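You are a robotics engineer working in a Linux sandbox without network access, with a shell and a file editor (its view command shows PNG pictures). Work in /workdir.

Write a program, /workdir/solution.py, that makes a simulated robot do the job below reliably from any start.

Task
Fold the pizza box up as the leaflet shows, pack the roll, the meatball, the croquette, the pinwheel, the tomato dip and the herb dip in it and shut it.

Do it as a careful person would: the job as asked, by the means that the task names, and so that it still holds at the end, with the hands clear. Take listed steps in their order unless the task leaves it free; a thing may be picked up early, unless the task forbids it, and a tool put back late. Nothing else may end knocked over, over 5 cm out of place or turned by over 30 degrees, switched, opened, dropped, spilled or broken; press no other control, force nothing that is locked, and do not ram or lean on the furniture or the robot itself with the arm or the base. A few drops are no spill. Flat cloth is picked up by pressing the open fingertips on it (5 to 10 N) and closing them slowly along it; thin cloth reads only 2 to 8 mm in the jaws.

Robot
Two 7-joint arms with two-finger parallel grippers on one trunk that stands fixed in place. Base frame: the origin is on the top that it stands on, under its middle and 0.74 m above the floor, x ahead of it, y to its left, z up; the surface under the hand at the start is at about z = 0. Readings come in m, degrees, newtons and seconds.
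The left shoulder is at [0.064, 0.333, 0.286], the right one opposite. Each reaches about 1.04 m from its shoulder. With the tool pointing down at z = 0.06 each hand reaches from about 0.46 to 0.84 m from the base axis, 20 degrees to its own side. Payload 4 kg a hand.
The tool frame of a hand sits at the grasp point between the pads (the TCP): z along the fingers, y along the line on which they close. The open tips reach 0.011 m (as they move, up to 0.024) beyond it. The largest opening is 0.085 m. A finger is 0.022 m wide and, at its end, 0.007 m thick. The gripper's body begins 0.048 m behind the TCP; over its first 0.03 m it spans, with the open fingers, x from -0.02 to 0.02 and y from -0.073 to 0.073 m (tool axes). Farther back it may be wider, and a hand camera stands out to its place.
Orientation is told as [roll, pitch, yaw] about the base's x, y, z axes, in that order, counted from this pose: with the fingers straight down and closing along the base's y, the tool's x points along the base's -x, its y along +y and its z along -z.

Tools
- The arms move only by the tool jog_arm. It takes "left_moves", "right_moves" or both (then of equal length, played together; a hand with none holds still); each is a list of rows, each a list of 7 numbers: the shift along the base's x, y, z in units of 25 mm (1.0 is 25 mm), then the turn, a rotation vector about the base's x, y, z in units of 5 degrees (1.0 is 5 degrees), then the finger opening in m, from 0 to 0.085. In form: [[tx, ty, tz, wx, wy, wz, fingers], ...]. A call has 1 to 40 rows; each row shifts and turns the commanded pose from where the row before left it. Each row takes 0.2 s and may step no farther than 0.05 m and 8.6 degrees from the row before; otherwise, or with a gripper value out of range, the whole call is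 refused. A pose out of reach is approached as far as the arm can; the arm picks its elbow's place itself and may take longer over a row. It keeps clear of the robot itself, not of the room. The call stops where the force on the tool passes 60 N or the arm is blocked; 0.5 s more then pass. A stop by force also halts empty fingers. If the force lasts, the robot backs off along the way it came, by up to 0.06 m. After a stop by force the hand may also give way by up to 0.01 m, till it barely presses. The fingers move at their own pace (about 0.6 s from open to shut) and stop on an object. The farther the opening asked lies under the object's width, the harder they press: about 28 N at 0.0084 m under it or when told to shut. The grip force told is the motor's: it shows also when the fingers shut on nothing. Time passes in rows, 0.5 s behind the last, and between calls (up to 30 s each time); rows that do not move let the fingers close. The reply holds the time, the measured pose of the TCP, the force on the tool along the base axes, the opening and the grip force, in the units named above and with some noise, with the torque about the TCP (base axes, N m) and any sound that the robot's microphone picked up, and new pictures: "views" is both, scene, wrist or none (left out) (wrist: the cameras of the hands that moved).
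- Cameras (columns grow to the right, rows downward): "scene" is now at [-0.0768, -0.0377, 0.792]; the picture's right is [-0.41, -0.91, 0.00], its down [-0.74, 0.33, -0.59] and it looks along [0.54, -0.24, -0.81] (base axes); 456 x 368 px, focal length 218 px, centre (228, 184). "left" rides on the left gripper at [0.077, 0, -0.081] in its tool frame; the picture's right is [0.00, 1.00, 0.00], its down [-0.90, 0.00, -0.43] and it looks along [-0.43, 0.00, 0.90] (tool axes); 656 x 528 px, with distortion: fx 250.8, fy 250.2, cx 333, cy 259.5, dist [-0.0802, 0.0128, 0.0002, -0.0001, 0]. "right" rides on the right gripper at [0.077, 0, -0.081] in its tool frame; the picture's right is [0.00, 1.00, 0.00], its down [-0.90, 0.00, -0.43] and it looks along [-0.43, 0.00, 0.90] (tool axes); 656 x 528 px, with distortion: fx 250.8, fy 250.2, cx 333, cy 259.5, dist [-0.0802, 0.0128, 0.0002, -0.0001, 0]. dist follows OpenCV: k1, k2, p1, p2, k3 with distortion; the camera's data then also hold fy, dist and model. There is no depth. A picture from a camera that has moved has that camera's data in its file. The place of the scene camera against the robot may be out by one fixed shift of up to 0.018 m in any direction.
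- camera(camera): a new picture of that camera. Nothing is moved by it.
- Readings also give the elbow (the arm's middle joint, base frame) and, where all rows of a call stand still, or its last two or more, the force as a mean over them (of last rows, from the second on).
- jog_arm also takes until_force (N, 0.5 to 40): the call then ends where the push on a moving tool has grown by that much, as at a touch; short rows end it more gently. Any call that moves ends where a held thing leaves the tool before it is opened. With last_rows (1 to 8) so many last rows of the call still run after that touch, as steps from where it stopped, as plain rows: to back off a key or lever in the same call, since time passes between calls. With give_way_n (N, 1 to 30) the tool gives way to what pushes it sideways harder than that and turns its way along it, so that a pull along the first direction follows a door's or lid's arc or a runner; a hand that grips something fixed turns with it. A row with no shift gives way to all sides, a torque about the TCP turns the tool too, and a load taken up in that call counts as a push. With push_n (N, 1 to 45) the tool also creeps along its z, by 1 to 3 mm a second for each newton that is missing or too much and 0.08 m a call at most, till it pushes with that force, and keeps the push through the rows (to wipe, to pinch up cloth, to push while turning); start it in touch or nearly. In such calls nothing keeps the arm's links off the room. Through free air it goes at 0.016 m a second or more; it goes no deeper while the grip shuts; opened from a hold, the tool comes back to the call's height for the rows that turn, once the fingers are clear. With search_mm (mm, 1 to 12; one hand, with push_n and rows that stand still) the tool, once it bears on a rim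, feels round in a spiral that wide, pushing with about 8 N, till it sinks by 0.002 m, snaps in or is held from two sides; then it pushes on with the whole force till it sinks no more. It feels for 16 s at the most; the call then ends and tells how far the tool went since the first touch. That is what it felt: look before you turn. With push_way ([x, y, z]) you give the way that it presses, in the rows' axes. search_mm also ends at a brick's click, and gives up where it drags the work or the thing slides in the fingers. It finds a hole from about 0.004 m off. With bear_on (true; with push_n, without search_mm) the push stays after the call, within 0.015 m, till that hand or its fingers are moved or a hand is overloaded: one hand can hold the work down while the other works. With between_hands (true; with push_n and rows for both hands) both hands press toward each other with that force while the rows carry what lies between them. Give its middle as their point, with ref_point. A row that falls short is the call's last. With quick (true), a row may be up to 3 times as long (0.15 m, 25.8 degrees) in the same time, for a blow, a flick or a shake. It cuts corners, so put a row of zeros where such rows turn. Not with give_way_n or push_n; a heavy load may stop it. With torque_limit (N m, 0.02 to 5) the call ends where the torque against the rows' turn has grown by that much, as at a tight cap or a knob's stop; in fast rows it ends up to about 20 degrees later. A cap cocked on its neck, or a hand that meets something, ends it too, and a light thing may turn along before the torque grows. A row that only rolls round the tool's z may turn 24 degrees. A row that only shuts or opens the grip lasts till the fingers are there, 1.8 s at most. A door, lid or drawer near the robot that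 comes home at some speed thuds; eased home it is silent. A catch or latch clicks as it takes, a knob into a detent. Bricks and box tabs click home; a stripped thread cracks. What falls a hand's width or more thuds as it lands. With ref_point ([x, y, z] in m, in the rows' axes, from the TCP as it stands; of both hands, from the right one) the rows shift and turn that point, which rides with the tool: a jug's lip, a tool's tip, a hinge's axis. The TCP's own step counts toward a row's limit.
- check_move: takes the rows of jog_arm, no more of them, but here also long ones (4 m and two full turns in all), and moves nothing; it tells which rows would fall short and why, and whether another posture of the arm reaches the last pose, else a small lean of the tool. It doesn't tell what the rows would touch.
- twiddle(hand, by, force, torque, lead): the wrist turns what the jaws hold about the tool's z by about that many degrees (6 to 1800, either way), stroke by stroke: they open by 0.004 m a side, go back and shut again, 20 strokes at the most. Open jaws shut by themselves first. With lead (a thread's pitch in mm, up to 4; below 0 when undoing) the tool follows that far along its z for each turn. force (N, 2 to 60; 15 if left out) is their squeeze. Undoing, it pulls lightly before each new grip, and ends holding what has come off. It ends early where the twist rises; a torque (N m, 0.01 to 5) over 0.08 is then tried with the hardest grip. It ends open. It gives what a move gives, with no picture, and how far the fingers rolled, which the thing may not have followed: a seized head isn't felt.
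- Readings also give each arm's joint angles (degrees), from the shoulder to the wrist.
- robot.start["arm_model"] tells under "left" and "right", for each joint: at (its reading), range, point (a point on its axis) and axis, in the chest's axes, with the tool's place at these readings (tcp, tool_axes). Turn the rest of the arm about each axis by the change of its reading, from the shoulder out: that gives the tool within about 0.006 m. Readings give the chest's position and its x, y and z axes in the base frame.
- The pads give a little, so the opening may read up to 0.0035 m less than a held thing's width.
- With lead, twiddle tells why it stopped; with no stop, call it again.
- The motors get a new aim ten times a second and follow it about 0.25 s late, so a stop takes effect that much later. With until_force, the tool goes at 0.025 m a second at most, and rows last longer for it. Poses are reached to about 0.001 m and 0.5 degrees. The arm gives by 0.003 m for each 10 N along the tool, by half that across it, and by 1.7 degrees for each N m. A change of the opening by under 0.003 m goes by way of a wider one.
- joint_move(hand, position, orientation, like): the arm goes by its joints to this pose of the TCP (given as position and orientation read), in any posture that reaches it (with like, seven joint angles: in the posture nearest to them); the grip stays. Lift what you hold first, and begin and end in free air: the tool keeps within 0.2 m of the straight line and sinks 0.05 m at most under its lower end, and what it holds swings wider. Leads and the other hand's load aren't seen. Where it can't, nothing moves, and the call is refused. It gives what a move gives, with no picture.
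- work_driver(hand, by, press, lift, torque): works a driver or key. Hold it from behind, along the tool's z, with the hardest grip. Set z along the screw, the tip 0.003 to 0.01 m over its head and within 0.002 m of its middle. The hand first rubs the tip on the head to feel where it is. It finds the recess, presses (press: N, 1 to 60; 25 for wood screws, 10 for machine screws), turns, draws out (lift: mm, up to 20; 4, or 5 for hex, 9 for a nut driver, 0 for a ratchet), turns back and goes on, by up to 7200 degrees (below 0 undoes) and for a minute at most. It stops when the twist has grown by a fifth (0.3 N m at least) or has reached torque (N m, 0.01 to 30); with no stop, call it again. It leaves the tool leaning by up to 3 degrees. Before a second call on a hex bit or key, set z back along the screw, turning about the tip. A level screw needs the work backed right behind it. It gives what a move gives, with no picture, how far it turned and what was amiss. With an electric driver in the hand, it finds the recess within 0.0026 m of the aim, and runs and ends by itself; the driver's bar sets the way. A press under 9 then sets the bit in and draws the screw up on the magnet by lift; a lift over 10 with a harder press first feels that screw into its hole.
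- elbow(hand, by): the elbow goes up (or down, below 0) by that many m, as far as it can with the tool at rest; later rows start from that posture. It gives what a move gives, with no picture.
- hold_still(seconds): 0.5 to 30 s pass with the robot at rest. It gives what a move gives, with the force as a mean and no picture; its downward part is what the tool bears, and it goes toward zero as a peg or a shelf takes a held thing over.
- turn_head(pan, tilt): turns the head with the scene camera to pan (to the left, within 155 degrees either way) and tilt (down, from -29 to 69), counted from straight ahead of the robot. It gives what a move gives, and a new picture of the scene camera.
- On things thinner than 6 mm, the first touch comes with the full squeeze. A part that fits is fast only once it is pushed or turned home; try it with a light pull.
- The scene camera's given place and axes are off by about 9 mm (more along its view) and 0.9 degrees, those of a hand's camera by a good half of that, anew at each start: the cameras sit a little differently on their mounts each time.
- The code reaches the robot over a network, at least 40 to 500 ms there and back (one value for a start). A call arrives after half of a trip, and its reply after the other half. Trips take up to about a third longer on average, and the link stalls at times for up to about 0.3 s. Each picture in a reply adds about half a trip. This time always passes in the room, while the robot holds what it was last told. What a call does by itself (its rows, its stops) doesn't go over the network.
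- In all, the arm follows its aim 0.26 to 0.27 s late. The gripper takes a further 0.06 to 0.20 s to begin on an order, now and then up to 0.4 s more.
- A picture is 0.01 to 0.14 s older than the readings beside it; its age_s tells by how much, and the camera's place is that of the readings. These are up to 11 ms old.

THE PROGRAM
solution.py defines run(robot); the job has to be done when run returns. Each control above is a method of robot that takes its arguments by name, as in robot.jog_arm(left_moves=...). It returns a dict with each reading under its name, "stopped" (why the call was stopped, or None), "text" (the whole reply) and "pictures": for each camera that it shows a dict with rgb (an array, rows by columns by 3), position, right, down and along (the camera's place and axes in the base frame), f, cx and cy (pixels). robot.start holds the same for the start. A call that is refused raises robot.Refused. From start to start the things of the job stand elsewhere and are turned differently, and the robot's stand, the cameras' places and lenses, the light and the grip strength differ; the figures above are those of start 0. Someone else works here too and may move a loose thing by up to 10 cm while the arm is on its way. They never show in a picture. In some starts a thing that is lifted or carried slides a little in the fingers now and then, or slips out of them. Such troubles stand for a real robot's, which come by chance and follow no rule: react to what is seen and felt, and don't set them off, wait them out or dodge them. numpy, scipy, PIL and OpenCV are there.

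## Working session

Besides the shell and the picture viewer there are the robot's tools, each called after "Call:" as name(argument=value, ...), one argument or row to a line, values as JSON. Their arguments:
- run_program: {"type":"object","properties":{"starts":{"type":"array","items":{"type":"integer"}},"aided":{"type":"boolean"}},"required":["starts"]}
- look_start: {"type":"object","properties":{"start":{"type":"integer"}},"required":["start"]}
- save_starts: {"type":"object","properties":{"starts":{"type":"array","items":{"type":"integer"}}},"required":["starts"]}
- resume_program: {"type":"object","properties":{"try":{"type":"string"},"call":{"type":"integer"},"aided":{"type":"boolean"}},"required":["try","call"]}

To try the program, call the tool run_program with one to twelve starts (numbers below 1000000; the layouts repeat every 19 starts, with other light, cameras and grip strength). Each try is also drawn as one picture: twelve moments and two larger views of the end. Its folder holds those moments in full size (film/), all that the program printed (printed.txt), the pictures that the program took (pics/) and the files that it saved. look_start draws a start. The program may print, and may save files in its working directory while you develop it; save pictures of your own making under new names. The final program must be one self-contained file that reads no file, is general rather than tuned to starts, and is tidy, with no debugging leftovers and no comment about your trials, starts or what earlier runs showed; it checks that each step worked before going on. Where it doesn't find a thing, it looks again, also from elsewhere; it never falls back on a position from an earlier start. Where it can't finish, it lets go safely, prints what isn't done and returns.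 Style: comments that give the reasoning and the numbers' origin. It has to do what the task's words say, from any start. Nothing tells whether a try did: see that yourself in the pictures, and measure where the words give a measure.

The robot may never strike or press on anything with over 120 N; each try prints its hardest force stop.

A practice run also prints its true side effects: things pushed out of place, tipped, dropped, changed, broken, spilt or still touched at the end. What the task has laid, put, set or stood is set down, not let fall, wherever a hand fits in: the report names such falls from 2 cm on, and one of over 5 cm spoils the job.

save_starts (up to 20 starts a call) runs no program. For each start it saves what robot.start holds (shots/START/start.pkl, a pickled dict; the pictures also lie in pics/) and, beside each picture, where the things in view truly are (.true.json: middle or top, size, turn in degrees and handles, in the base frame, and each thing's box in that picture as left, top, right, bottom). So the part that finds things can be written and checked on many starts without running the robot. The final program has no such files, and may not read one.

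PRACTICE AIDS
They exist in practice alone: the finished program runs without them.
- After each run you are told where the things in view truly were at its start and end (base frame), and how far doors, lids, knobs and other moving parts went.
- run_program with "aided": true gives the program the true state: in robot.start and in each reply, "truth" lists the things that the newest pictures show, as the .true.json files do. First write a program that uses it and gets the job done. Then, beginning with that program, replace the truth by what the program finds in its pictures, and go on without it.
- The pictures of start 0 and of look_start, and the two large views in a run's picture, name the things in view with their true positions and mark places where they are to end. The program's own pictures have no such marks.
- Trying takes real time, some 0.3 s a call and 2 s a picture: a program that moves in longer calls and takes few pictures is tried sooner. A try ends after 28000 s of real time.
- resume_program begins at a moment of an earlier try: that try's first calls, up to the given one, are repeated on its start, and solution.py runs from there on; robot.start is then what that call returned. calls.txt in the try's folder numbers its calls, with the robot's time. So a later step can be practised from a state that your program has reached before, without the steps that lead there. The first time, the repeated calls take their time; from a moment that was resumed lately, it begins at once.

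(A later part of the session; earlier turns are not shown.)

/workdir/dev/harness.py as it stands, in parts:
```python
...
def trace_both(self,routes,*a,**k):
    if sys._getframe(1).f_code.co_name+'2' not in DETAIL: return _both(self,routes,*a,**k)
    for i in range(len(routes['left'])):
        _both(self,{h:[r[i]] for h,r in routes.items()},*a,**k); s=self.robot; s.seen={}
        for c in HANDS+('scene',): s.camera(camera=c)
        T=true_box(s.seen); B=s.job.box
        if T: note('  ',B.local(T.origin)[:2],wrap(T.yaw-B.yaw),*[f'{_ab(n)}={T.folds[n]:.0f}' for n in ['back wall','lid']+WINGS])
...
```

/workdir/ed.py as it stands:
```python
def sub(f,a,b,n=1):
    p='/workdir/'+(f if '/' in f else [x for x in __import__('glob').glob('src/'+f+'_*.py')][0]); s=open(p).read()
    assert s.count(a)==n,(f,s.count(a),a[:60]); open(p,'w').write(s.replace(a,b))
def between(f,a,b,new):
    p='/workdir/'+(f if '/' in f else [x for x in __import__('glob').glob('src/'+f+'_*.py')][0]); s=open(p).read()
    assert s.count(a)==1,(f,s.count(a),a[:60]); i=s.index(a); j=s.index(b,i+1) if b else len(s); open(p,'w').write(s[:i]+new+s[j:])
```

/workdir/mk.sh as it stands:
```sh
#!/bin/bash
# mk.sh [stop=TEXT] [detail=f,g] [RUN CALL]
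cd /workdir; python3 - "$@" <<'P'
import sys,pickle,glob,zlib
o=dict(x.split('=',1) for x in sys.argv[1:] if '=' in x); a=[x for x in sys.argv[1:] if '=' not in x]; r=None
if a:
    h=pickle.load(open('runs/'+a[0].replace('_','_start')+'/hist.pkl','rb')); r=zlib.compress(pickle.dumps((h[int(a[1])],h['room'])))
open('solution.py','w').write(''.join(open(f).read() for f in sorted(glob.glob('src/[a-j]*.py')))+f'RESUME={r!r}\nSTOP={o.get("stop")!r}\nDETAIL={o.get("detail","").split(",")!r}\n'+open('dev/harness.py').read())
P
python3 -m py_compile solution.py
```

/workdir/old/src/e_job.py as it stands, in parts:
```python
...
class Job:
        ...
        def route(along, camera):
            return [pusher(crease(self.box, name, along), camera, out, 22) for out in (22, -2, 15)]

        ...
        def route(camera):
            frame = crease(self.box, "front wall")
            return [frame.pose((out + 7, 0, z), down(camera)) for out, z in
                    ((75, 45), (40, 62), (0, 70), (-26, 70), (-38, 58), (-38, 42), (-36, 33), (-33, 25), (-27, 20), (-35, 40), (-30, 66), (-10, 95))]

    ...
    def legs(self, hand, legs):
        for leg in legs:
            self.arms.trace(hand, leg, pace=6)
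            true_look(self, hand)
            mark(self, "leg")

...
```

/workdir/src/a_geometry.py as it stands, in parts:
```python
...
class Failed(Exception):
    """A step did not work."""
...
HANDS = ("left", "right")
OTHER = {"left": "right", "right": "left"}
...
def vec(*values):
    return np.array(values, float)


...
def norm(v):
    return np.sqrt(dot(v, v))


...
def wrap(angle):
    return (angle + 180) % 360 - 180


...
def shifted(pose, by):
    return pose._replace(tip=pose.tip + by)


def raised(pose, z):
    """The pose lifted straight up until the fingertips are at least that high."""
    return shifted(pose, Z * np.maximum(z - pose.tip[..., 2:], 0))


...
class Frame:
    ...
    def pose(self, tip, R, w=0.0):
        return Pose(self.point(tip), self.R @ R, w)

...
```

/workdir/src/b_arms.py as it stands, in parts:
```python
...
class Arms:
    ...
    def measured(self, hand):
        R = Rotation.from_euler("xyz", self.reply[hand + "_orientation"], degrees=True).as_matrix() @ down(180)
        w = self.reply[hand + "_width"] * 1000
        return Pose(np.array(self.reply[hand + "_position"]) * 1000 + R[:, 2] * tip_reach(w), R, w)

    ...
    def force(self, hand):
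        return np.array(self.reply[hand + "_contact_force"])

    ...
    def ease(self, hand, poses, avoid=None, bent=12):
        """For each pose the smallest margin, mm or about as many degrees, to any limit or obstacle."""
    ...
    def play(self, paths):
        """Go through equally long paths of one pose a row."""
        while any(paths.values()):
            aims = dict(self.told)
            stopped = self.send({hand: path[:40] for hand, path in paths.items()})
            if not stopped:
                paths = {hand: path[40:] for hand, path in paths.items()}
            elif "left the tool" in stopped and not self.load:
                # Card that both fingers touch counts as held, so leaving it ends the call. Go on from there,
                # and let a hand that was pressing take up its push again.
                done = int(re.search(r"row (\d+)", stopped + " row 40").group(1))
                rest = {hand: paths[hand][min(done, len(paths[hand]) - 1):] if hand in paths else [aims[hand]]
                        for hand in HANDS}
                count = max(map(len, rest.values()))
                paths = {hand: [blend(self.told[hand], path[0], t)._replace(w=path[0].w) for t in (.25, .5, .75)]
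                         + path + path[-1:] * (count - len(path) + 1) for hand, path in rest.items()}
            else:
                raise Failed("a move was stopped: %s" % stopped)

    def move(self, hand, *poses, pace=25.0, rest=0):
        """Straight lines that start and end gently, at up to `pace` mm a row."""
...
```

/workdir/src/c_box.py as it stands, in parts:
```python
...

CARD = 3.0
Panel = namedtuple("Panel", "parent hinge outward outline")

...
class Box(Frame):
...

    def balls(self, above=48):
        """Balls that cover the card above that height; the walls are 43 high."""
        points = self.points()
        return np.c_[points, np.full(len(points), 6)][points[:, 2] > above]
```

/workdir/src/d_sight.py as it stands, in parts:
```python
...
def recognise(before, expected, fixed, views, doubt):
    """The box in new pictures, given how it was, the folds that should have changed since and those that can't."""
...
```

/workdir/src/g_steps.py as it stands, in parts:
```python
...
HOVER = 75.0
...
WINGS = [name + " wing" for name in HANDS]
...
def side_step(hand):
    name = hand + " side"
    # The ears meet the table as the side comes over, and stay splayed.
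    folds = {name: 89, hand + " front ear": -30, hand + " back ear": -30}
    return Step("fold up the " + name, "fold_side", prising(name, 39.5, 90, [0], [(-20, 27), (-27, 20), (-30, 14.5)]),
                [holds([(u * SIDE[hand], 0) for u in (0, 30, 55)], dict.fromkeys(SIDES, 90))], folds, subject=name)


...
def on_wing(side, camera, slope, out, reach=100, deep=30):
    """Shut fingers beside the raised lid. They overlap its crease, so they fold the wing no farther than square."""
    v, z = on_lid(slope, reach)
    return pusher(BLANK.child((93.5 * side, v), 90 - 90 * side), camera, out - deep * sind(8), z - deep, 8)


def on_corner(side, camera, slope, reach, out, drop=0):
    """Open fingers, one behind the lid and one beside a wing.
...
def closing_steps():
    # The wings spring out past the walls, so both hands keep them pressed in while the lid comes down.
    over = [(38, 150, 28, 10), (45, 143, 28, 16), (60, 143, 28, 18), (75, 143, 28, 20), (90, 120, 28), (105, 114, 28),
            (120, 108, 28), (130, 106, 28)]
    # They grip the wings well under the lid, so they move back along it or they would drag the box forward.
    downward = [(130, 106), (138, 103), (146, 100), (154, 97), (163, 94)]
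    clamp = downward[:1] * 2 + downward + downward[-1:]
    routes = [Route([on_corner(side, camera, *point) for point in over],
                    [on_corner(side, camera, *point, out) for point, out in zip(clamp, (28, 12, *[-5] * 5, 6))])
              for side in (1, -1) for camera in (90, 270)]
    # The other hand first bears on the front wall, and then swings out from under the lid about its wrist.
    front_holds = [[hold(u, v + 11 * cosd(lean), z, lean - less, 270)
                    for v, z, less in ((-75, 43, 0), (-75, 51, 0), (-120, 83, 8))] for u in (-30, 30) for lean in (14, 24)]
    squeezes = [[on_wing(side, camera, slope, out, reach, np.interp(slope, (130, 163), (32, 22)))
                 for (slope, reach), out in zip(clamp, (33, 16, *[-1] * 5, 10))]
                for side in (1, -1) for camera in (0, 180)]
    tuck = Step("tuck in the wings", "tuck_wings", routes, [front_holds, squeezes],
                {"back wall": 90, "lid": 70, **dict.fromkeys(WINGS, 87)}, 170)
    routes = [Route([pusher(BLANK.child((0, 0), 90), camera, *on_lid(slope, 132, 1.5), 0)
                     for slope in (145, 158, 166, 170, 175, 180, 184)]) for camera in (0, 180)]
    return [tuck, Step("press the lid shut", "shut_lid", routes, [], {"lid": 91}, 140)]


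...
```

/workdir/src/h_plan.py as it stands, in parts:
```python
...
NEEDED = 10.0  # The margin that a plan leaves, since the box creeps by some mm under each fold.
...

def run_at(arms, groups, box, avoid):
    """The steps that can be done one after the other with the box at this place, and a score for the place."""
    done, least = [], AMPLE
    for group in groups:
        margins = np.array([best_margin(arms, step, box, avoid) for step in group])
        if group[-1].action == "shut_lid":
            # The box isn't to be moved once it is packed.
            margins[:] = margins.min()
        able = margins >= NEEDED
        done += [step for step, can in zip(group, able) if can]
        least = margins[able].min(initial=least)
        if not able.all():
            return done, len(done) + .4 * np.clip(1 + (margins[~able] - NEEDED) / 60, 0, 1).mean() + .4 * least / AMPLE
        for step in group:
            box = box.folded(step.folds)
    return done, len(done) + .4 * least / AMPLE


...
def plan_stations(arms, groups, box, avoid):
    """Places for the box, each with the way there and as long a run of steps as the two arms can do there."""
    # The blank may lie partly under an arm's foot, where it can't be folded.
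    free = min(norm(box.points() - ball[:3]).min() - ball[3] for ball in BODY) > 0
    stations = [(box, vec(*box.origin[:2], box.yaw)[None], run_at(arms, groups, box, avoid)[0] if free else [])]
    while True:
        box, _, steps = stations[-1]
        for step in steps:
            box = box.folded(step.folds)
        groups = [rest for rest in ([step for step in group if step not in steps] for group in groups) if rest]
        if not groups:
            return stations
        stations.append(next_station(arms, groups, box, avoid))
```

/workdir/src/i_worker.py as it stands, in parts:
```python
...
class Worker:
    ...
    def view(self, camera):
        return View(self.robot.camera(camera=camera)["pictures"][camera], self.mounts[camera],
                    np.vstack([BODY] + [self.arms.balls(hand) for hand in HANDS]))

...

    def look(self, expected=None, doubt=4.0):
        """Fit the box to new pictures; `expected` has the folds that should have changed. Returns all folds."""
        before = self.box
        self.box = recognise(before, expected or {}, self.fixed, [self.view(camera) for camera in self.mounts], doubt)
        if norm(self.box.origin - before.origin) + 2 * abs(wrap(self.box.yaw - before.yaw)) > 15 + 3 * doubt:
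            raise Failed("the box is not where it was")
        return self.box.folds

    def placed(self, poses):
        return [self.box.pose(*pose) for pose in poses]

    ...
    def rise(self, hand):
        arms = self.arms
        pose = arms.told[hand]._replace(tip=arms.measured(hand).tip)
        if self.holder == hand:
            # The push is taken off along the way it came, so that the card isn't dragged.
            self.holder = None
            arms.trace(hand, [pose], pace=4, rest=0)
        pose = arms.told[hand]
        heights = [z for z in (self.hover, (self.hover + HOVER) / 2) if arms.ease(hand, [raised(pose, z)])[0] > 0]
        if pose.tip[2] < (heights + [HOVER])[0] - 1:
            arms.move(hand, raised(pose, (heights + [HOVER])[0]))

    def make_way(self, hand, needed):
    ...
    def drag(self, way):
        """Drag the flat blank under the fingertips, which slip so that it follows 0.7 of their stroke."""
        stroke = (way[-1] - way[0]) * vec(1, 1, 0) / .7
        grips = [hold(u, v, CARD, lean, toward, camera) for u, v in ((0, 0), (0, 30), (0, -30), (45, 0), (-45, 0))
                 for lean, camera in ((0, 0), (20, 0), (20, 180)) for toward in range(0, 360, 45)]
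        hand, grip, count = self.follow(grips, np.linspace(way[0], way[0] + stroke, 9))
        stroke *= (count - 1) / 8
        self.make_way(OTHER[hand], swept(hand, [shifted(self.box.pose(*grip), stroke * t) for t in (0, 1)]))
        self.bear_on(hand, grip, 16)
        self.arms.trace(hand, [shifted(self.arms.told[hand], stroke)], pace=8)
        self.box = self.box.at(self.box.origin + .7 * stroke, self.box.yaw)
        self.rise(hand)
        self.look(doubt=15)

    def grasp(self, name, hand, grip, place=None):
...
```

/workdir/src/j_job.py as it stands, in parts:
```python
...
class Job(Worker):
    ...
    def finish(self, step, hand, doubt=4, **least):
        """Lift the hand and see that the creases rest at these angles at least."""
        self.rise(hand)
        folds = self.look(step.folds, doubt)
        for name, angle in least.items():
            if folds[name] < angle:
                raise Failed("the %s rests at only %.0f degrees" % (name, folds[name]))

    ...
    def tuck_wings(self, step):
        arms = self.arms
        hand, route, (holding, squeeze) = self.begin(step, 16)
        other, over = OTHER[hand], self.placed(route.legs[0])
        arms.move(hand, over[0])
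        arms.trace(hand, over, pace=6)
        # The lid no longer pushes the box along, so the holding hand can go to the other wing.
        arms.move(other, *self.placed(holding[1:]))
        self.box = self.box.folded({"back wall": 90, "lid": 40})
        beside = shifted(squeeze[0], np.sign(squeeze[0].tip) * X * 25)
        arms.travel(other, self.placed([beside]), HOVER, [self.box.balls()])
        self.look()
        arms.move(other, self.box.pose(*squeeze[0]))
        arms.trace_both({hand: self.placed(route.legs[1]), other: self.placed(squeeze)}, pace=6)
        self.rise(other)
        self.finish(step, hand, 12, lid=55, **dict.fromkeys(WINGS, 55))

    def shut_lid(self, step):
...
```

```bash
cd /workdir && grep -E '^(L#.*(RS|LS)=|==|FAILED|PLAN)' runs/065_start48/log.txt | sed 's/  */ /g; s/met[0-9/]* //' | cut -c1-130 | head -36; ./lc 065_48 415 460 all | cut -c1-100
```

```text
== survey at call 30
PLAN 34s (219,-289,84) 0 | (299,-129,84) 1 | (299,-109,150) 10 | (279,-209,-18) 5 | (299,-49,168) 8
== cleared at call 60
== moved at call 141
L#169 (300,-129,89.0) err[-1.1 -1.1] -0.1 RS=22(23)
L#176 (300,-129,89.1) err[-1. -0.8] -0.2 RS=80(81) RFE=-29(-28) RBE=-29(-28)
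== fold up the right side at call 176
== moved at call 192
L#222 (297,-109,150.2) err[-0.2 0.6] 0.0 LS=30(28)
L#230 (298,-109,150.1) err[-1.3 0.3] -0.1 LS=85(85) LFE=-33(-34) LBE=-37(-34)
== fold up the left side at call 230
L#253 (298,-109,150.2) err[-0.8 0.1] -0.0 LS=79(80) LFE=90(91)
== fold in the left front ear at call 253
L#276 (296,-109,150.3) err[1. 0.7] 0.3 LS=78(78) LBE=91(91)
== fold in the left back ear at call 276
L#300 (298,-110,150.2) err[-0.8 0.5] 0.0 RS=78(78) RFE=89(90)
== fold in the right front ear at call 300
L#311 (298,-109,150.2) err[-0.7 0.4] -0.0 RS=75(75) RBE=90(89)
== fold in the right back ear at call 311
L#333 (299,-110,150.1) err[-0.9 0. ] -0.0 LS=85(86)
== straighten the left side at call 333
L#353 (299,-110,150.1) err[-1.4 0.9] -0.1 RS=81(82)
== straighten the right side at call 353
== raise the front wall at call 407
L#460 (299,-109,149.4) err[1.1 0.2] 0.0 FW=53(53) WT=46(46) IW=64(64) LS=85 LFE=93(90) RS=81(82) RFE=91(90)
FAILED #460 roll the front wall over and lock it : the front wall rests at only 53 degrees
PLAN 25s (299,-109,149) 0 | (299,-49,173) 3 | (279,-209,-19) 4 | (299,-29,173) 8
== moved at call 478
L#541 (300,-50,173.4) err[-0.6 0.2] -0.1 FW=47(48) WT=49(46) IW=63(66) LS=86(86) LFE=91(89) RS=82(82) RFE=83(89)
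FAILED #541 roll the front wall over and lock it : the front wall rests at only 47 degrees
PLAN 17s (300,-50,173) 3 | (280,-210,-19) 4 | (300,-30,173) 8
L#602 (300,-52,173.4) err[-0.5 0.2] 0.1 FW=49(50) WT=46(46) IW=66(66) LS=86(86) LFE=92(91) RS=82(82) RFE=89(90)
FAILED #602 roll the front wall over and lock it : the front wall rests at only 49 degrees
PLAN 16s (301,-52,173) 3 | (281,-212,-19) 4 | (301,-32,173) 8
L#664 (301,-53,173.4) err[-0.5 0.8] -0.1 FW=51(51) WT=45(46) IW=67(68) LS=86(86) LFE=96(91) RS=82(82) RFE=87(90)
FAILED #664 roll the front wall over and lock it : the front wall rests at only 51 degrees
.#415 lock_front l[0.8 -166.8 25.5] F[0.7 -0.6 -0.5] H46 
-#416 lock_front l[0.4 -138.8 35.3] F[0.7 -1.6 1.4] H46 
.#417 lock_front l[-0.3 -117.6 57.7] F[-0.6 -0.8 -0.5] H46 
.#418 lock_front l[0.2 -84.4 62.2] F[1. -1.3 0.9] H45 
-#419 lock_front l[0.2 -68. 60.1] F[0.6 -2.6 0.9] H46 
-#420 lock_front l[0.2 -57.9 52.] F[0.5 -4.2 3.6] H45 
-#421 lock_front l[-1.2 -49.5 46.7] F[0.3 -4.3 7.5] H45 
-#422 lock_front l[-2.3 -41.7 40.9] F[0.1 -5.1 14.8] H44 
-#423 lock_front l[-2.9 -41.2 35.2] F[1.1 -2.1 17.6] H45 
-#424 lock_front l[-1. -46.7 19.3] F[-0.1 4. 5.4] H45 
-#425 lock_front l[-0.8 -50.8 15.8] F[-2.5 4.5 3.2] H45 
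-#426 lock_front l[0.8 -43.3 23.9] F[0.7 0.8 2.9] H44 
.#427 lock_front l[0.8 -47.2 67.3] F[0.3 0.5 0.2] H46 
.#428 lock_front l[0.5 -73.6 96.4] F[-0.5 0.5 0.5] H45 
.#429 lock_front l[0.2 -96.3 109.5] w70.2 F[0.4 -0.6 0.2] H45 
L#432 (298,-110,149.6) met94/94/93/93 err[1. 0.6] -0.3 FW=52(52) WT=51(44) IW=24(38)
.#433 lock_front l[0.1 -97. 44.8] w70.2 F[-0.1 -0.2 0.] H45 
.#434 lock_front l[0.1 -71.7 46.1] w70.2 F[0.1 -0.8 -0.1] H45 
-#435 lock_front l[0.1 -50.2 56.3] w70.4 F[0.1 -2.4 0.] H45 
-#436 lock_front l[0. -64.9 48.] w36.0 F[-1.4 -2.5 1.] H45 
-#437 lock_front l[1.4 -63.9 38.9] w31.1 F[1.3 -2.7 2.] H45 
-#438 lock_front l[0.1 -64.9 31.8] w30.5 F[-0. -1.3 4.7] H45 
-#439 lock_front l[-0.8 -68.2 25.9] w23.2 F[-1. -2.8 7.3] H46 
!#440 lock_front l[-0.7 -69.4 17.8] w25.1 F[1.1 -0.1 0.5] H5 stopped in row 4 (left hand): the held 
-#441 lock_front l[-1.1 -68.6 15.7] w25.1 F[0.3 -3.2 5.7] r[40.7 24.6 6.5] F[2.1 1.8 48.4] 
-#442 lock_front l[-1.5 -68.7 13.6] w25.1 F[1.2 -3.8 6.6] H50 
-#443 lock_front l[-1.4 -68.7 10.7] w25.1 F[0.3 -2.7 5.] H50 
-#444 lock_front l[-1.4 -72.3 10.5] w18.2 F[-0.7 -3.5 1.9] H50 
-#445 lock_front l[-1.4 -76.5 11.5] w9.4 F[-1.1 -4. -2.2] H50 
-#446 lock_front l[-1.4 -76.5 11.5] w9.4 F[-3.2 -3.6 -4.1] H49 
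-#447 lock_front l[-1.5 -76.4 11.5] w9.4 F[1.9 -5.3 6.9] H50 
-#448 lock_front l[-1.5 -76.4 11.4] w9.4 F[1.4 -4.8 12.3] H50 
-#449 lock_front l[-1.6 -76.4 11.4] w9.1 F[0.8 -4.7 13.] H49 
-#450 lock_front l[-0.5 -76.5 5.4] w9.1 F[-0.8 -3.1 0.5] H50 
-#451 lock_front l[-0.2 -73.3 5.8] w28.2 F[-2. 1.8 0.3] H48 
.#452 lock_front l[0.6 -73.6 62.4] F[1. 0.8 0.] H49 
.#453 press l[-0.5 -71.7 44.1] F[1.2 1.3 7.3] H49 
.#454 press l[-0.3 -71.9 42.] F[0.1 0.1 10.5] H49 
.#455 press l[-0.4 -71.6 41.8] F[2.7 -1.6 16.6] H49 
.#456 press l[-0.4 -71.4 41.8] F[1.2 1.5 17.5] H50 
.#457 rise l[1.7 -72.7 101.4] F[0.8 -0.1 -0.2] H50 
L#460 (299,-109,149.4) met92/92/92/94 err[1.1 0.2] 0.0 FW=53(53) WT=46(46) IW=64(64) LS=85 LFE=93(90
FAILED #460 roll the front wall over and lock it : the front wall rests at only 53 degrees
```

```bash
cd /workdir && ./lc 065_38 785 847 | cut -c1-140; ./lc 065_38 40 56 all
```

```text
L#787 (331,-23,166.4) met95/96 err[-0.1 0.3] 0.1 BW=91(91) L=37(38)
-#789 tuck_wings l[111.9 -15.5 45.7] F[0.6 -0.3 0.] r[-61.5 -12. 60.5] w85.0 F[-1.2 -0.8 2.1] 
L#795 (332,-22,172.7) met97/98/98/98 err[0.8 1.6] -0.2 BW=93(91) L=69(70) F=85(97) LBE=92(90) LW=81(87) RW=55(87)
FAILED #795 tuck in the wings : the right wing rests at only 55 degrees
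L#798 (332,-22,172.9) met98/98 err[0.6 1.6] 0.0 F=85(97) RBE=89 RW=50(87)
PLAN 0s (332,-22,173) 2
L#803 (332,-23,172.9) met96/97 err[0.1 1.9] -0.0 F=82(97) RW=50(87)
L#811 (332,-28,172.1) met97/97 err[-0.1 2.1] 0.1 BW=101(90) L=78(89) F=81(97) RW=50(87)
L#821 (332,-28,172.3) met77/79 err[-0.2 1.1] 0.3 BW=94(90) L=41(89) LBE=86(90) RW=50(87)
L#829 (332,-27,172.0) met97/94/94/97 err[0.4 1.1] -0.0 BW=92(90) L=86(89) F=81(97) LW=82(87) RW=86(87)
== tuck in the wings at call 829
L#834 (331,-28,171.8) met94/97 err[0.9 1.7] -0.2 F=81(97)
-#841 shut_lid l[0.3 -46. 36.9] F[2.2 -0.6 8.5] 
L#847 (332,-28,171.9) met97/97/97/97 L=85
== press the lid shut at call 847
DONE
END cpu 142 mem 370
!#40 lower l[418.2 -83.8 13.] w48.3 F[-0.2 0.8 1.4] stopped in row 10 (left hand): the force on the tool changed by as much as was asked; 
.#41 set_down l[418.2 -83.9 15.3] w60.1 F[-0.1 -0.4 -0.1] 
.#42 rise l[419.1 -83.7 90.] w60.1 F[-0.8 -0.2 0.7] 
.#43 approach r[-131.6 -129.2 349.4] w65.3 F[-0.6 0.3 -0.3] 
.#44 approach r[215.2 38.6 89.6] JM[58 23 -3 122 2 35 104]
T#45 her(227,-31)e1.3
.#46 pick_up r[215.4 39.9 45.6] w65.3 F[-0.5 0. -0.2] 
.#47 lower r[215.3 39.3 16.4] w65.3 F[0. 0.5 -0.9] 
.#48 pick_up r[215.4 39.3 10.] F[0.3 -0.2 0.5] 
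FAILED #48 cleared : the herb dip is not between the fingers
.#49 rise r[215.7 39.3 91.2] F[-0.2 -0.2 0.2] 
L#52 (232,-249,81.2) met94/95 err[0.9 0.8] 0.1
PLAN 29s (232,-249,81) 0 | (352,-249,81) 1 | (352,-109,171) 11 | (292,-189,-153) 3 | (332,-29,165) 9
.#53 approach r[214.9 38.8 90.4] w64.6 F[-0.4 -0.2 0.2] 
T#54 her(282,-61)e1.0
.#55 approach r[194.1 -21.2 89.7] JM[51 23 1 121 -1 36 100]
T#56 her(282,-61)e1.0
```

```bash
cd /workdir && ./lc 065_48 170 173 all; ./lc 065_48 223 227 all; cat > t29.py <<'E'
import re,glob,sys
for f in sorted(sum([glob.glob(f'runs/{r}_*/log.txt') for r in sys.argv[1:]],[])):
    L=open(f).read().split('\n'); o=f.split('/')[1][:3]+'_'+f.split('start')[1].split('/')[0]; last=''
    for i,l in enumerate(L):
        if l.startswith('L#'): last=l
        m=re.match(r'== (fold up|straighten) the (left|right) side',l)
        if m: o+=' '+m[1][0]+re.search(m[2][0].upper()+r'S=\S+',last)[0]
        m=re.match(r'== fold in the (left|right) front ear',l)
        if m: o+=' '+re.search(m[1][0].upper()+r'FE=(\S+)',last)[1]
        if l.startswith('L#') and 'lock_front' in L[i-1] and 'WT=' in l:
            F=[float(re.search(r'F\[.*? +(\S+)\s*\]',x)[1]) for x in L[i-12:i-4] if 'lock_front' in x]
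            o+=' | '+re.search(r'WT=\S+ IW=\S+',l)[0]+f' F{max(F,default=0):.0f}'
        if 'heard' in l and 'click' in l: o+=' click'*l.count('click')
    print(o[:190])
E
python3 t29.py 059 060 062 065
```

```text
-#170 push_up l[84.4 1.5 19.1] F[13.2 1.3 15.6] H41 
-#171 fold_side l[81.8 1.1 15.1] F[9. 2.3 12.] H40 
.#172 fold_side l[118.4 0.4 27.2] F[-0.6 -0.8 0.6] H41 
.#173 rise l[118.4 0.3 74.8] F[-0. 0.4 0.8] H40 
-#223 push_up H39 r[-83.1 -0.6 20.6] F[-9.2 1.8 13.5] 
-#224 fold_side H39 r[-81.2 -0.8 17.9] F[-4.1 4.3 15.8] 
-#225 fold_side H39 r[-78.4 -0.7 12.7] F[0.3 1.3 15.] 
.#226 fold_side H40 r[-119.2 -0.5 26.9] F[0.5 -0.7 0.1] 
.#227 rise H40 r[-117.7 0.1 75.5] F[-0.1 -0.8 -0.2] 
059_1 fRS=82(85) fLS=85(85) 84(90) 91(91) sLS=85(85) sRS=85(86) | WT=47(56) IW=37(26) F7 click click
059_18 fLS=86(88) fRS=89(88) 91(92) 91(91) sLS=88(89) sRS=87(88) | WT=46(57) IW=39(26) F10 click click
059_2 fRS=88(87) fLS=85(86) 89(92) 90(91) sLS=85(87) sRS=87(88) | WT=55(57) IW=27(27) F7 click click
059_4 fLS=86(86) fRS=84(85) 91(91) 90(90) sLS=84(86) sRS=85(86) | WT=51(56) IW=27(24) F17 click click
059_5 fRS=84(85) fLS=88(88) 86(91) 89(90) sLS=89(89) sRS=85(85) | WT=51(56) IW=30(24) F7 click click
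059_7 fLS=86(87) fRS=87(86) 93(92) 93(91) sLS=87(87) sRS=87(87) | WT=54(57) IW=31(27) F10 click click
060_10 fRS=83(84) fLS=84(85) 90(90) 89(90) sLS=84(85) sRS=84(85) | WT=54(56) IW=27(26) F8 click click
060_12 fRS=82(85) fLS=76(78) 85(93) fLS=94(95) 88(91)
060_13 fLS=86(87) fRS=87(87) 91(91) 88(91) sLS=88(87) sRS=87(87) | WT=62(57) IW=21(28) F13 click click
060_15
060_16 fRS=85(85) fLS=86(85) 90(90) 88(90) sLS=86(86) sRS=86(86) | WT=56(56) IW=23(23) F17 click click
060_3 fRS=83(85) fLS=85(85) 87(91) 90(90) sLS=85(85) sRS=85(85) | WT=52(54) IW=25(26) F28 click click
060_6 fLS=89(88) fRS=87(90) 90(92) 91(92) sLS=90(89) sRS=90(90) | WT=52(57) IW=31(26) F6 click click
060_9 fRS=85(86) fLS=89(89) 86(92) 90(91) sLS=89(89) sRS=86(87) | WT=50(57) IW=33(24) F8 click click
062_12 fLS=84(86) fRS=85(85) 84(91) 90(90) sLS=86(86) sRS=84(86) | WT=59(57) IW=25(27) F8 click click
062_19 fRS=84(85) fLS=84(85) 90(90) 89(90) sLS=86(85) sRS=86(86) | WT=51(57) IW=29(25) F7 | WT=53(57) IW=47(42) F1 click click
062_20 fRS=83(84) fLS=85(84) 90(90) 91(90) sLS=84(84) sRS=84(85) | WT=48(54) IW=32(26) F8 click click
062_30 fLS=84(85) fRS=84(85) 90(90) 93(90) sLS=85(86) sRS=85(85) | WT=52(56) IW=25(22) F18 | WT=60(57) IW=42(47) F10 click click
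062_33 fRS=88(88) fLS=88(88) 92(92) 92(93) sLS=89(88) sRS=88(88) | WT=57(57) IW=27(28) F8 click click
062_34 fRS=84(86) fLS=89(88) 86(90) 90(90) sLS=89(88) sRS=85(86) | WT=47(57) IW=37(26) F8 click click
062_37 fLS=85(86) fRS=86(86) 90(90) 92(91) sLS=86(87) sRS=87(87) | WT=50(57) IW=33(25) F7 click click
062_8 fLS=85(86) fRS=86(87) 92(92) 93(91) sLS=85(86) sRS=87(87) | WT=57(57) IW=26(27) F9 click click
065_38 fRS=82(85) fLS=88(88) 85(91) 90(91) sLS=89(88) sRS=85(86) | WT=45(56) IW=35(25) F8 click click
065_39 fRS=84(86) fLS=88(88) 87(91) 90(91) sLS=89(89) sRS=85(86)
065_41 fRS=84(85) fLS=86(86) 87(90) 90(90) sLS=85(86) sRS=85(86) | WT=53(55) IW=28(28) F9 click click
065_44 fLS=89(89) fRS=85(88) 90(92) 92(92) sLS=89(90) sRS=88(88) | WT=60(57) IW=24(28) F10 click click
065_48 fRS=80(81) fLS=85(85) 90(91) 89(90) sLS=85(86) sRS=81(82) | WT=51(44) IW=24(38) F18 | WT=51(46) IW=59(64) F1 | WT=52(46) IW=59(66) F1 | WT=52(46) IW=60(66) F1
065_49 fLS=86(87) fRS=88(88) 91(91) 98(92) sLS=87(87) sRS=88(88) | WT=55(57) IW=31(28) F12 click click
065_51 fLS=84(85) fRS=85(85) 89(90) 91(90) sLS=86(86) sRS=85(86) | WT=53(56) IW=30(26) F8 click click
065_56 fLS=86(88) fRS=87(87) 91(91) 91(91) sLS=87(88) sRS=87(88) | WT=51(57) IW=32(27) F8 click click
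```

```bash
cd /workdir && python3 - <<'E'
import re,glob,numpy as np
for f in sorted(glob.glob('runs/065_*/log.txt')+glob.glob('runs/062_*/log.txt')):
    L=open(f).read().split('\n'); o=f.split('start')[1].split('/')[0]; last=''
    for i,l in enumerate(L):
        m=re.match(r'== fold up the (left|right) side',l)
        if m:
            p=L[i-4]; a=[np.array(x.split(),float) for x in re.findall(r'\[(.*?)\]',p)]
            out=96.5-abs(a[0][0])+11; z=a[0][2]+.4
            ang=180-np.degrees(np.arctan2(z-1.5,out)-np.arcsin(1.5/np.hypot(out,z-1.5)))
            o+=f' | out{out:.0f} z{z:.1f} F{abs(a[1][0]):.0f},{a[1][2]:.0f} ang{ang:.0f} rest'+re.search(m[1][0].upper()+r'S=\d+\((\d+)',L[i-1])[1]
    print(o)
E
```

```text
12 | out29 z13.2 F2,14 ang161 rest86 | out28 z13.6 F9,8 ang160 rest85
19 | out27 z13.2 F7,11 ang160 rest85 | out29 z13.4 F1,15 ang161 rest85
20 | out28 z15.1 F8,12 ang157 rest84 | out28 z15.0 F1,17 ang157 rest84
30 | out28 z13.6 F8,10 ang160 rest85 | out29 z13.7 F6,10 ang160 rest85
33 | out29 z13.6 F7,9 ang160 rest88 | out29 z13.4 F7,9 ang160 rest88
34 | out28 z12.8 F8,11 ang161 rest86 | out29 z13.2 F0,16 ang161 rest88
37 | out29 z13.2 F2,14 ang161 rest86 | out28 z12.8 F6,11 ang161 rest86
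8 | out28 z14.2 F0,16 ang159 rest86 | out25 z14.7 F1,18 ang155 rest87
38 | out28 z13.5 F8,10 ang159 rest85 | out29 z12.9 F2,17 ang161 rest88
39 | out27 z13.4 F9,10 ang159 rest86 | out28 z13.0 F0,14 ang161 rest88
41 | out27 z13.3 F8,11 ang159 rest85 | out30 z13.5 F2,15 ang161 rest86
44 | out30 z13.7 F4,12 ang160 rest89 | out29 z13.9 F6,9 ang160 rest88
48 | out26 z15.5 F9,12 ang154 rest81 | out29 z13.1 F0,15 ang161 rest85
49 | out28 z13.5 F1,14 ang160 rest87 | out26 z12.9 F9,9 ang160 rest88
51 | out30 z13.5 F1,15 ang161 rest85 | out29 z13.3 F9,8 ang160 rest85
56 | out30 z13.3 F1,15 ang161 rest88 | out28 z13.3 F6,12 ang160 rest87
```

```bash
cd /workdir && cat > e1.py <<'E'
from ed import *
sub('g','(-27, 20), (-30, 14.5)]','(-27, 20), (-30, 11.5)]')
sub('g','''    downward = [(130, 106), (138, 103), (146, 100), (154, 97), (163, 94)]
    clamp = downward[:1] * 2 + downward + downward[-1:]
''','''    clamp = [(130, 106, 28), (130, 106, 13), (130, 106, 0), (138, 103, 0), (145, 101, 0), (151, 100, 0), (157, 99, 0),
             (162, 98, 1), (162, 98, 9)]
''')
sub('g','''                    [on_corner(side, camera, *point, out) for point, out in zip(clamp, (28, 12, *[-5] * 5, 6))])''',
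'''                    [on_corner(side, camera, *point) for point in clamp])''')
sub('g','''    squeezes = [[on_wing(side, camera, slope, out, reach, np.interp(slope, (130, 163), (32, 22)))
                 for (slope, reach), out in zip(clamp, (33, 16, *[-1] * 5, 10))]''',
'''    squeezes = [[on_wing(side, camera, slope, 1.2 * out, reach, np.interp(slope, (130, 162), (32, 22)))
                 for slope, reach, out in clamp]''')
sub('j','''        arms.trace_both({hand: self.placed(route.legs[1]), other: self.placed(squeeze)}, pace=6)
        self.rise(other)
        self.finish(step, hand, 12, lid=55, **dict.fromkeys(WINGS, 55))
''','''        self.clamp({hand: self.placed(route.legs[1]), other: self.placed(squeeze)})
        self.rise(other)
        self.finish(step, hand, 12, lid=55, **dict.fromkeys(WINGS, 42))

    def clamp(self, legs):
        """Both hands squeeze the wings along their legs. They are told farther in by as much as the arms give."""
        arms, across, extra = self.arms, self.box.R[:, 0], np.zeros(2)
        for poses in list(zip(*legs.values()))[1:-1]:
            for _ in range(6):
                arms.trace_both({hand: [shifted(pose, by * across)] for hand, pose, by in zip(legs, poses, extra)}, rest=3)
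                short = np.array([pose.tip - arms.measured(hand).tip for hand, pose in zip(legs, poses)]) @ across
                extra = np.clip(extra + .8 * short, -20, 20)
                if np.abs(short).max() < 1.5:
                    break
            if max(arms.force(hand)[2] for hand in HANDS) > 20:
                arms.trace_both({hand: leg[:1] for hand, leg in legs.items()})
                raise Failed("a wing came down on the wall")
        arms.trace_both({hand: leg[-1:] for hand, leg in legs.items()})
''')
# rise
sub('i','''        pose = arms.told[hand]
        heights = [z for z in (self.hover, (self.hover + HOVER) / 2) if arms.ease(hand, [raised(pose, z)])[0] > 0]
        if pose.tip[2] < (heights + [HOVER])[0] - 1:
            arms.move(hand, raised(pose, (heights + [HOVER])[0]))
''','''        pose = arms.told[hand]
        height = next((z for z in (self.hover, (self.hover + HOVER) / 2)
                       if arms.ease(hand, [raised(pose, z)], arms.balls(OTHER[hand]))[0] > 0), HOVER)
        try:
            if pose.tip[2] < height - 1:
                arms.move(hand, raised(pose, height))
        except Blocked:
            if arms.told[hand].tip[2] < WALL + 10:
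                raise
''')
sub('b','''                raise Failed("a move was stopped: %s" % stopped)

    def move''','''                raise (Blocked if "out of reach" in stopped else Failed)("a move was stopped: %s" % stopped)

    def move''')
sub('c','CARD = 3.0\n','CARD, WALL = 3.0, 43.0  # The card\'s thickness and the walls\' height.\n')
sub('c','''    def balls(self, above=48):
        """Balls that cover the card above that height; the walls are 43 high."""''','''    def balls(self, above=WALL + 5):
        """Balls that cover the card above that height."""''')
# present place for the last group
sub('h','def run_at(arms, groups, box, avoid):','def run_at(arms, groups, box, avoid, needed=NEEDED):')
sub('h','able = margins >= NEEDED','able = margins >= needed')
sub('h','(margins[~able] - NEEDED)','(margins[~able] - needed)')
sub('h','''    stations = [(box, vec(*box.origin[:2], box.yaw)[None], run_at(arms, groups, box, avoid)[0] if free else [])]
''','''    steps = run_at(arms, groups, box, avoid, NEEDED if len(groups) > 1 else 2)[0] if free else []
    stations = [(box, vec(*box.origin[:2], box.yaw)[None], steps)]
''')
sub('i','''        before = self.box
        self.box = recognise(before, expected or {}, self.fixed, [self.view(camera) for camera in self.mounts], doubt)
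        if norm(self.box.origin - before.origin) + 2 * abs(wrap(self.box.yaw - before.yaw)) > 15 + 3 * doubt:
''','''        before = self.box
        self.box = recognise(before, expected or {}, self.fixed, [self.view(camera) for camera in self.mounts], doubt)
        moved = norm(self.box.origin - before.origin) + 2 * abs(wrap(self.box.yaw - before.yaw))
        if moved > 15 + 3 * doubt and not anywhere:
''')
sub('i','def look(self, expected=None, doubt=4.0):','def look(self, expected=None, doubt=4.0, anywhere=False):')
sub('j','self.look(doubt=15)\n        if not load','self.look(doubt=15, anywhere=True)\n        if not load')
E
python3 e1.py && ./mk.sh detail=clamp2 065_56 709
```

```text
(no output)
```

Call:
resume_program(
  try="065_start56",
  call=709,
  aided=true,
)

```text
start 56: the program ran to its end; ended at 1717 s after 98 calls; force stops 0; side effects: none; picture: runs/066_start56/film.png
truly, at the start (base frame, m): pizza box middle [0.215, -0.147, 0.002], turned -71.0 degrees; roll middle [0.181, 0.205, 0.019], turned -102.0 degrees; pizza box inside top [0.217, -0.146, 0.003], turned -71.0 degrees; meatball middle [0.252, 0.197, 0.019], turned -102.0 degrees; croquette middle [0.19, 0.285, 0.017], turned -102.0 degrees; pinwheel middle [0.261, 0.276, 0.014], turned -102.0 degrees; tomato dip middle [0.295, -0.363, 0.015], turned 159.0 degrees; herb dip middle [0.192, -0.42, 0.015], turned 108.0 degrees; pizza box leaflet middle [0.467, 0.262, 0.133], turned -80.0 degrees; pizza box left lid wing middle [0.361, 0.017, 0.002], turned to 0.0 degrees (shut 90.0, open 0.0); pizza box lid flap middle [0.476, -0.057, 0.002], turned to 0.0 degrees (shut 90.0, open 0.0); pizza box lid middle [0.393, -0.085, 0.002], turned to 0.0 degrees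 (shut 90.0, open 0.0); pizza box left back ear middle [0.268, -0.005, 0.002], turned to 0.0 degrees (shut 90.0, open 0.0); pizza box right lid wing middle [0.431, -0.186, 0.002], turned to 0.0 degrees (shut 90.0, open 0.0); pizza box right back ear middle [0.344, -0.225, 0.002], turned to 0.0 degrees (shut 90.0, open 0.0); pizza box back wall middle [0.307, -0.115, 0.002], turned to -0.0 degrees (shut 90.0, open 0.0)
truly, at the end (base frame, m): pizza box inside top [0.404, -0.107, 0.003], turned 134.0 degrees; pizza box wall top middle [0.458, -0.055, 0.042], turned to 83.6 degrees (shut 90.0, open 0.0); pizza box lid middle [0.402, -0.109, 0.038], turned to 92.2 degrees (shut 90.0, open 0.0); pizza box inner wall middle [0.455, -0.057, 0.023], turned to 95.3 degrees (shut 90.0, open 0.0); pizza box front wall middle [0.46, -0.052, 0.022], turned to 89.3 degrees (shut 90.0, open 0.0); pizza box lid flap middle [0.451, -0.062, 0.019], turned to 98.3 degrees (shut 90.0, open 0.0); pizza box left lid wing middle [0.468, -0.174, 0.023], turned to 87.2 degrees (shut 90.0, open 0.0); pizza box right lid wing middle [0.339, -0.041, 0.023], turned to 87.2 degrees (shut 90.0, open 0.0); pizza box left side middle [0.472, -0.175, 0.022], turned to 89.7 degrees (shut 90.0, open 0.0); pizza box right side middle [0.338, -0.036, 0.022], turned to 89.3 degrees (shut 90.0, open 0.0); pizza box back wall middle [0.35, -0.159, 0.022], turned to 90.5 degrees (shut 90.0, open 0.0); pizza box leaflet middle [0.468, 0.262, 0.133], turned -79.0 degrees; pin wheel middle [0.28, -0.51, 0.006], turned 145.0 degrees; baking tray middle [0.221, 0.241, 0.006], turned -7.0 degrees; pin wheel middle [0.28, -0.6, 0.006], turned 134.0 degrees
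truly, parts that move: pizza box left lid wing turns from 90 (shut) to 0 (open) degrees: 0 at the start, 0 to 91.2 on the way, 87.2 at the end; pizza box lid flap turns from 90 (shut) to 0 (open) degrees: 0 at the start, 0 to 172 on the way, 98.3 at the end; pizza box lid turns from 90 (shut) to 0 (open) degrees: 0 at the start, -0.2 to 92.2 on the way, 92.2 at the end; pizza box left back ear turns from 90 (shut) to 0 (open) degrees: 0 at the start, -73.6 to 170 on the way, 90.1 at the end; pizza box right lid wing turns from 90 (shut) to 0 (open) degrees: 0 at the start, 0 to 97.2 on the way, 87.2 at the end; pizza box right back ear turns from 90 (shut) to 0 (open) degrees: 0 at the start, -71.3 to 169.4 on the way, 90.1 at the end; pizza box back wall turns from 90 (shut) to 0 (open) degrees: -0 at the start, -0.2 to 90.6 on the way, 90.5 at the end; pizza box right side turns from 90 (shut) to 0 (open) degrees: 0 at the start, 0 to 158.6 on the way, 89.3 at the end
```

```bash
cd /workdir; ./lc 066_56 738 900 
```

```text
-#739 clamp l[117.3 5.8 87.9] F[2.3 -1.6 -1.5] r[-71.7 10.1 113.3] w85.7 F[-4.7 1.1 1.7] 
-#743 clamp l[114.9 5.5 87.9] F[3.7 -0.4 -0.6] r[-68.4 9.9 113.] w85.7 F[-3.9 1.1 0.9] 
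 [8. -2.8] 2.5 BW=91 L=37 LW=45 RW=84
-#747 clamp l[102.6 7. 87.8] F[6.7 -0.2 -0.9] r[-56. 8.9 114.5] w86.6 F[-6.3 0.4 1.4] 
 [2.1 -4.] 4.7 BW=91 L=37 LW=81 RW=97
-#751 clamp l[101.7 6.1 87.5] F[9.2 -1.7 1.3] r[-56.4 8.8 114.3] w86.6 F[-7.9 1.1 1.6] 
 [1.3 -4.1] 4.4 BW=91 L=37 LW=82 RW=97
-#755 clamp l[101.4 6.2 87.6] F[10.2 -0.1 -0.1] r[-56.1 8.9 114.2] w86.1 F[-8.4 1.6 1.2] 
 [0.6 -4.2] 4.4 BW=91 L=37 LW=84 RW=97
-#759 clamp l[100.3 -1.4 75.4] F[9.5 -1.7 0.3] r[-55.3 1.6 103.2] w86.4 F[-8.6 -0. 5.9] 
 [-1.1 -1.4] 5.5 BW=91 L=45 LW=89 RW=96
-#763 clamp l[100. -7.5 67.6] F[6.7 0.1 -0.7] r[-55. -4.6 93.9] w86.4 F[-8.6 2.5 4.4] 
-#767 clamp l[99.8 -13.6 60.1] F[5.9 -0.1 -0.1] r[-55.7 -10.1 84.2] w86.4 F[-4.9 1.2 6.1] 
-#771 clamp l[101.1 -16.3 51.7] F[6. -1.7 0.2] r[-55. -14.1 74.3] w86.4 F[-6.3 2.3 6.9] 
-#775 clamp l[101.3 -17.8 46.5] F[3.9 0.7 -2.7] r[-55.4 -16.4 65.5] w86.7 F[-2.8 1.5 4.3] 
!#779 clamp l[104.6 -18.4 49.8] F[-0.9 -0.6 -0.2] r[-58.8 -16.5 62.7] w84.9 F[0.4 0.6 0.8] stopped in row 4 (right hand): the held thing left the tool
 [-5.7 -1.] 6.9 BW=91 L=70 LW=87 RW=87
L#789 (404,-107,134.0) met98/99/99/98 err[0.2 -0.7] -0.1 BW=90(91) L=70(70) F=101(98) LW=81(87) RW=99(87)
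== tuck in the wings at call 789
L#794 (403,-107,134.2) met98/98
-#799 shut_lid l[0.6 -45.6 55.7] F[0.1 0.4 2.2] 
-#801 shut_lid l[-0.9 -46.2 37.] F[0.4 -1. 6.] 
L#807 (404,-107,134.2) met89/88/98/98 L=88 RBE=83
== press the lid shut at call 807
DONE
END cpu 7 mem 147
```

```bash
cd /workdir && cat > e1.py <<'E'
from ed import *
sub('g','''(138, 103, 0), (145, 101, 0), (151, 100, 0), (157, 99, 0),
             (162, 98, 1), (162, 98, 9)]''','''(138, 105, 0), (145, 104, 0), (151, 103, 0), (157, 102, 0),
             (162, 101, 1), (162, 101, 9)]''')
E
python3 e1.py && ./mk.sh
```

```text
(no output)
```

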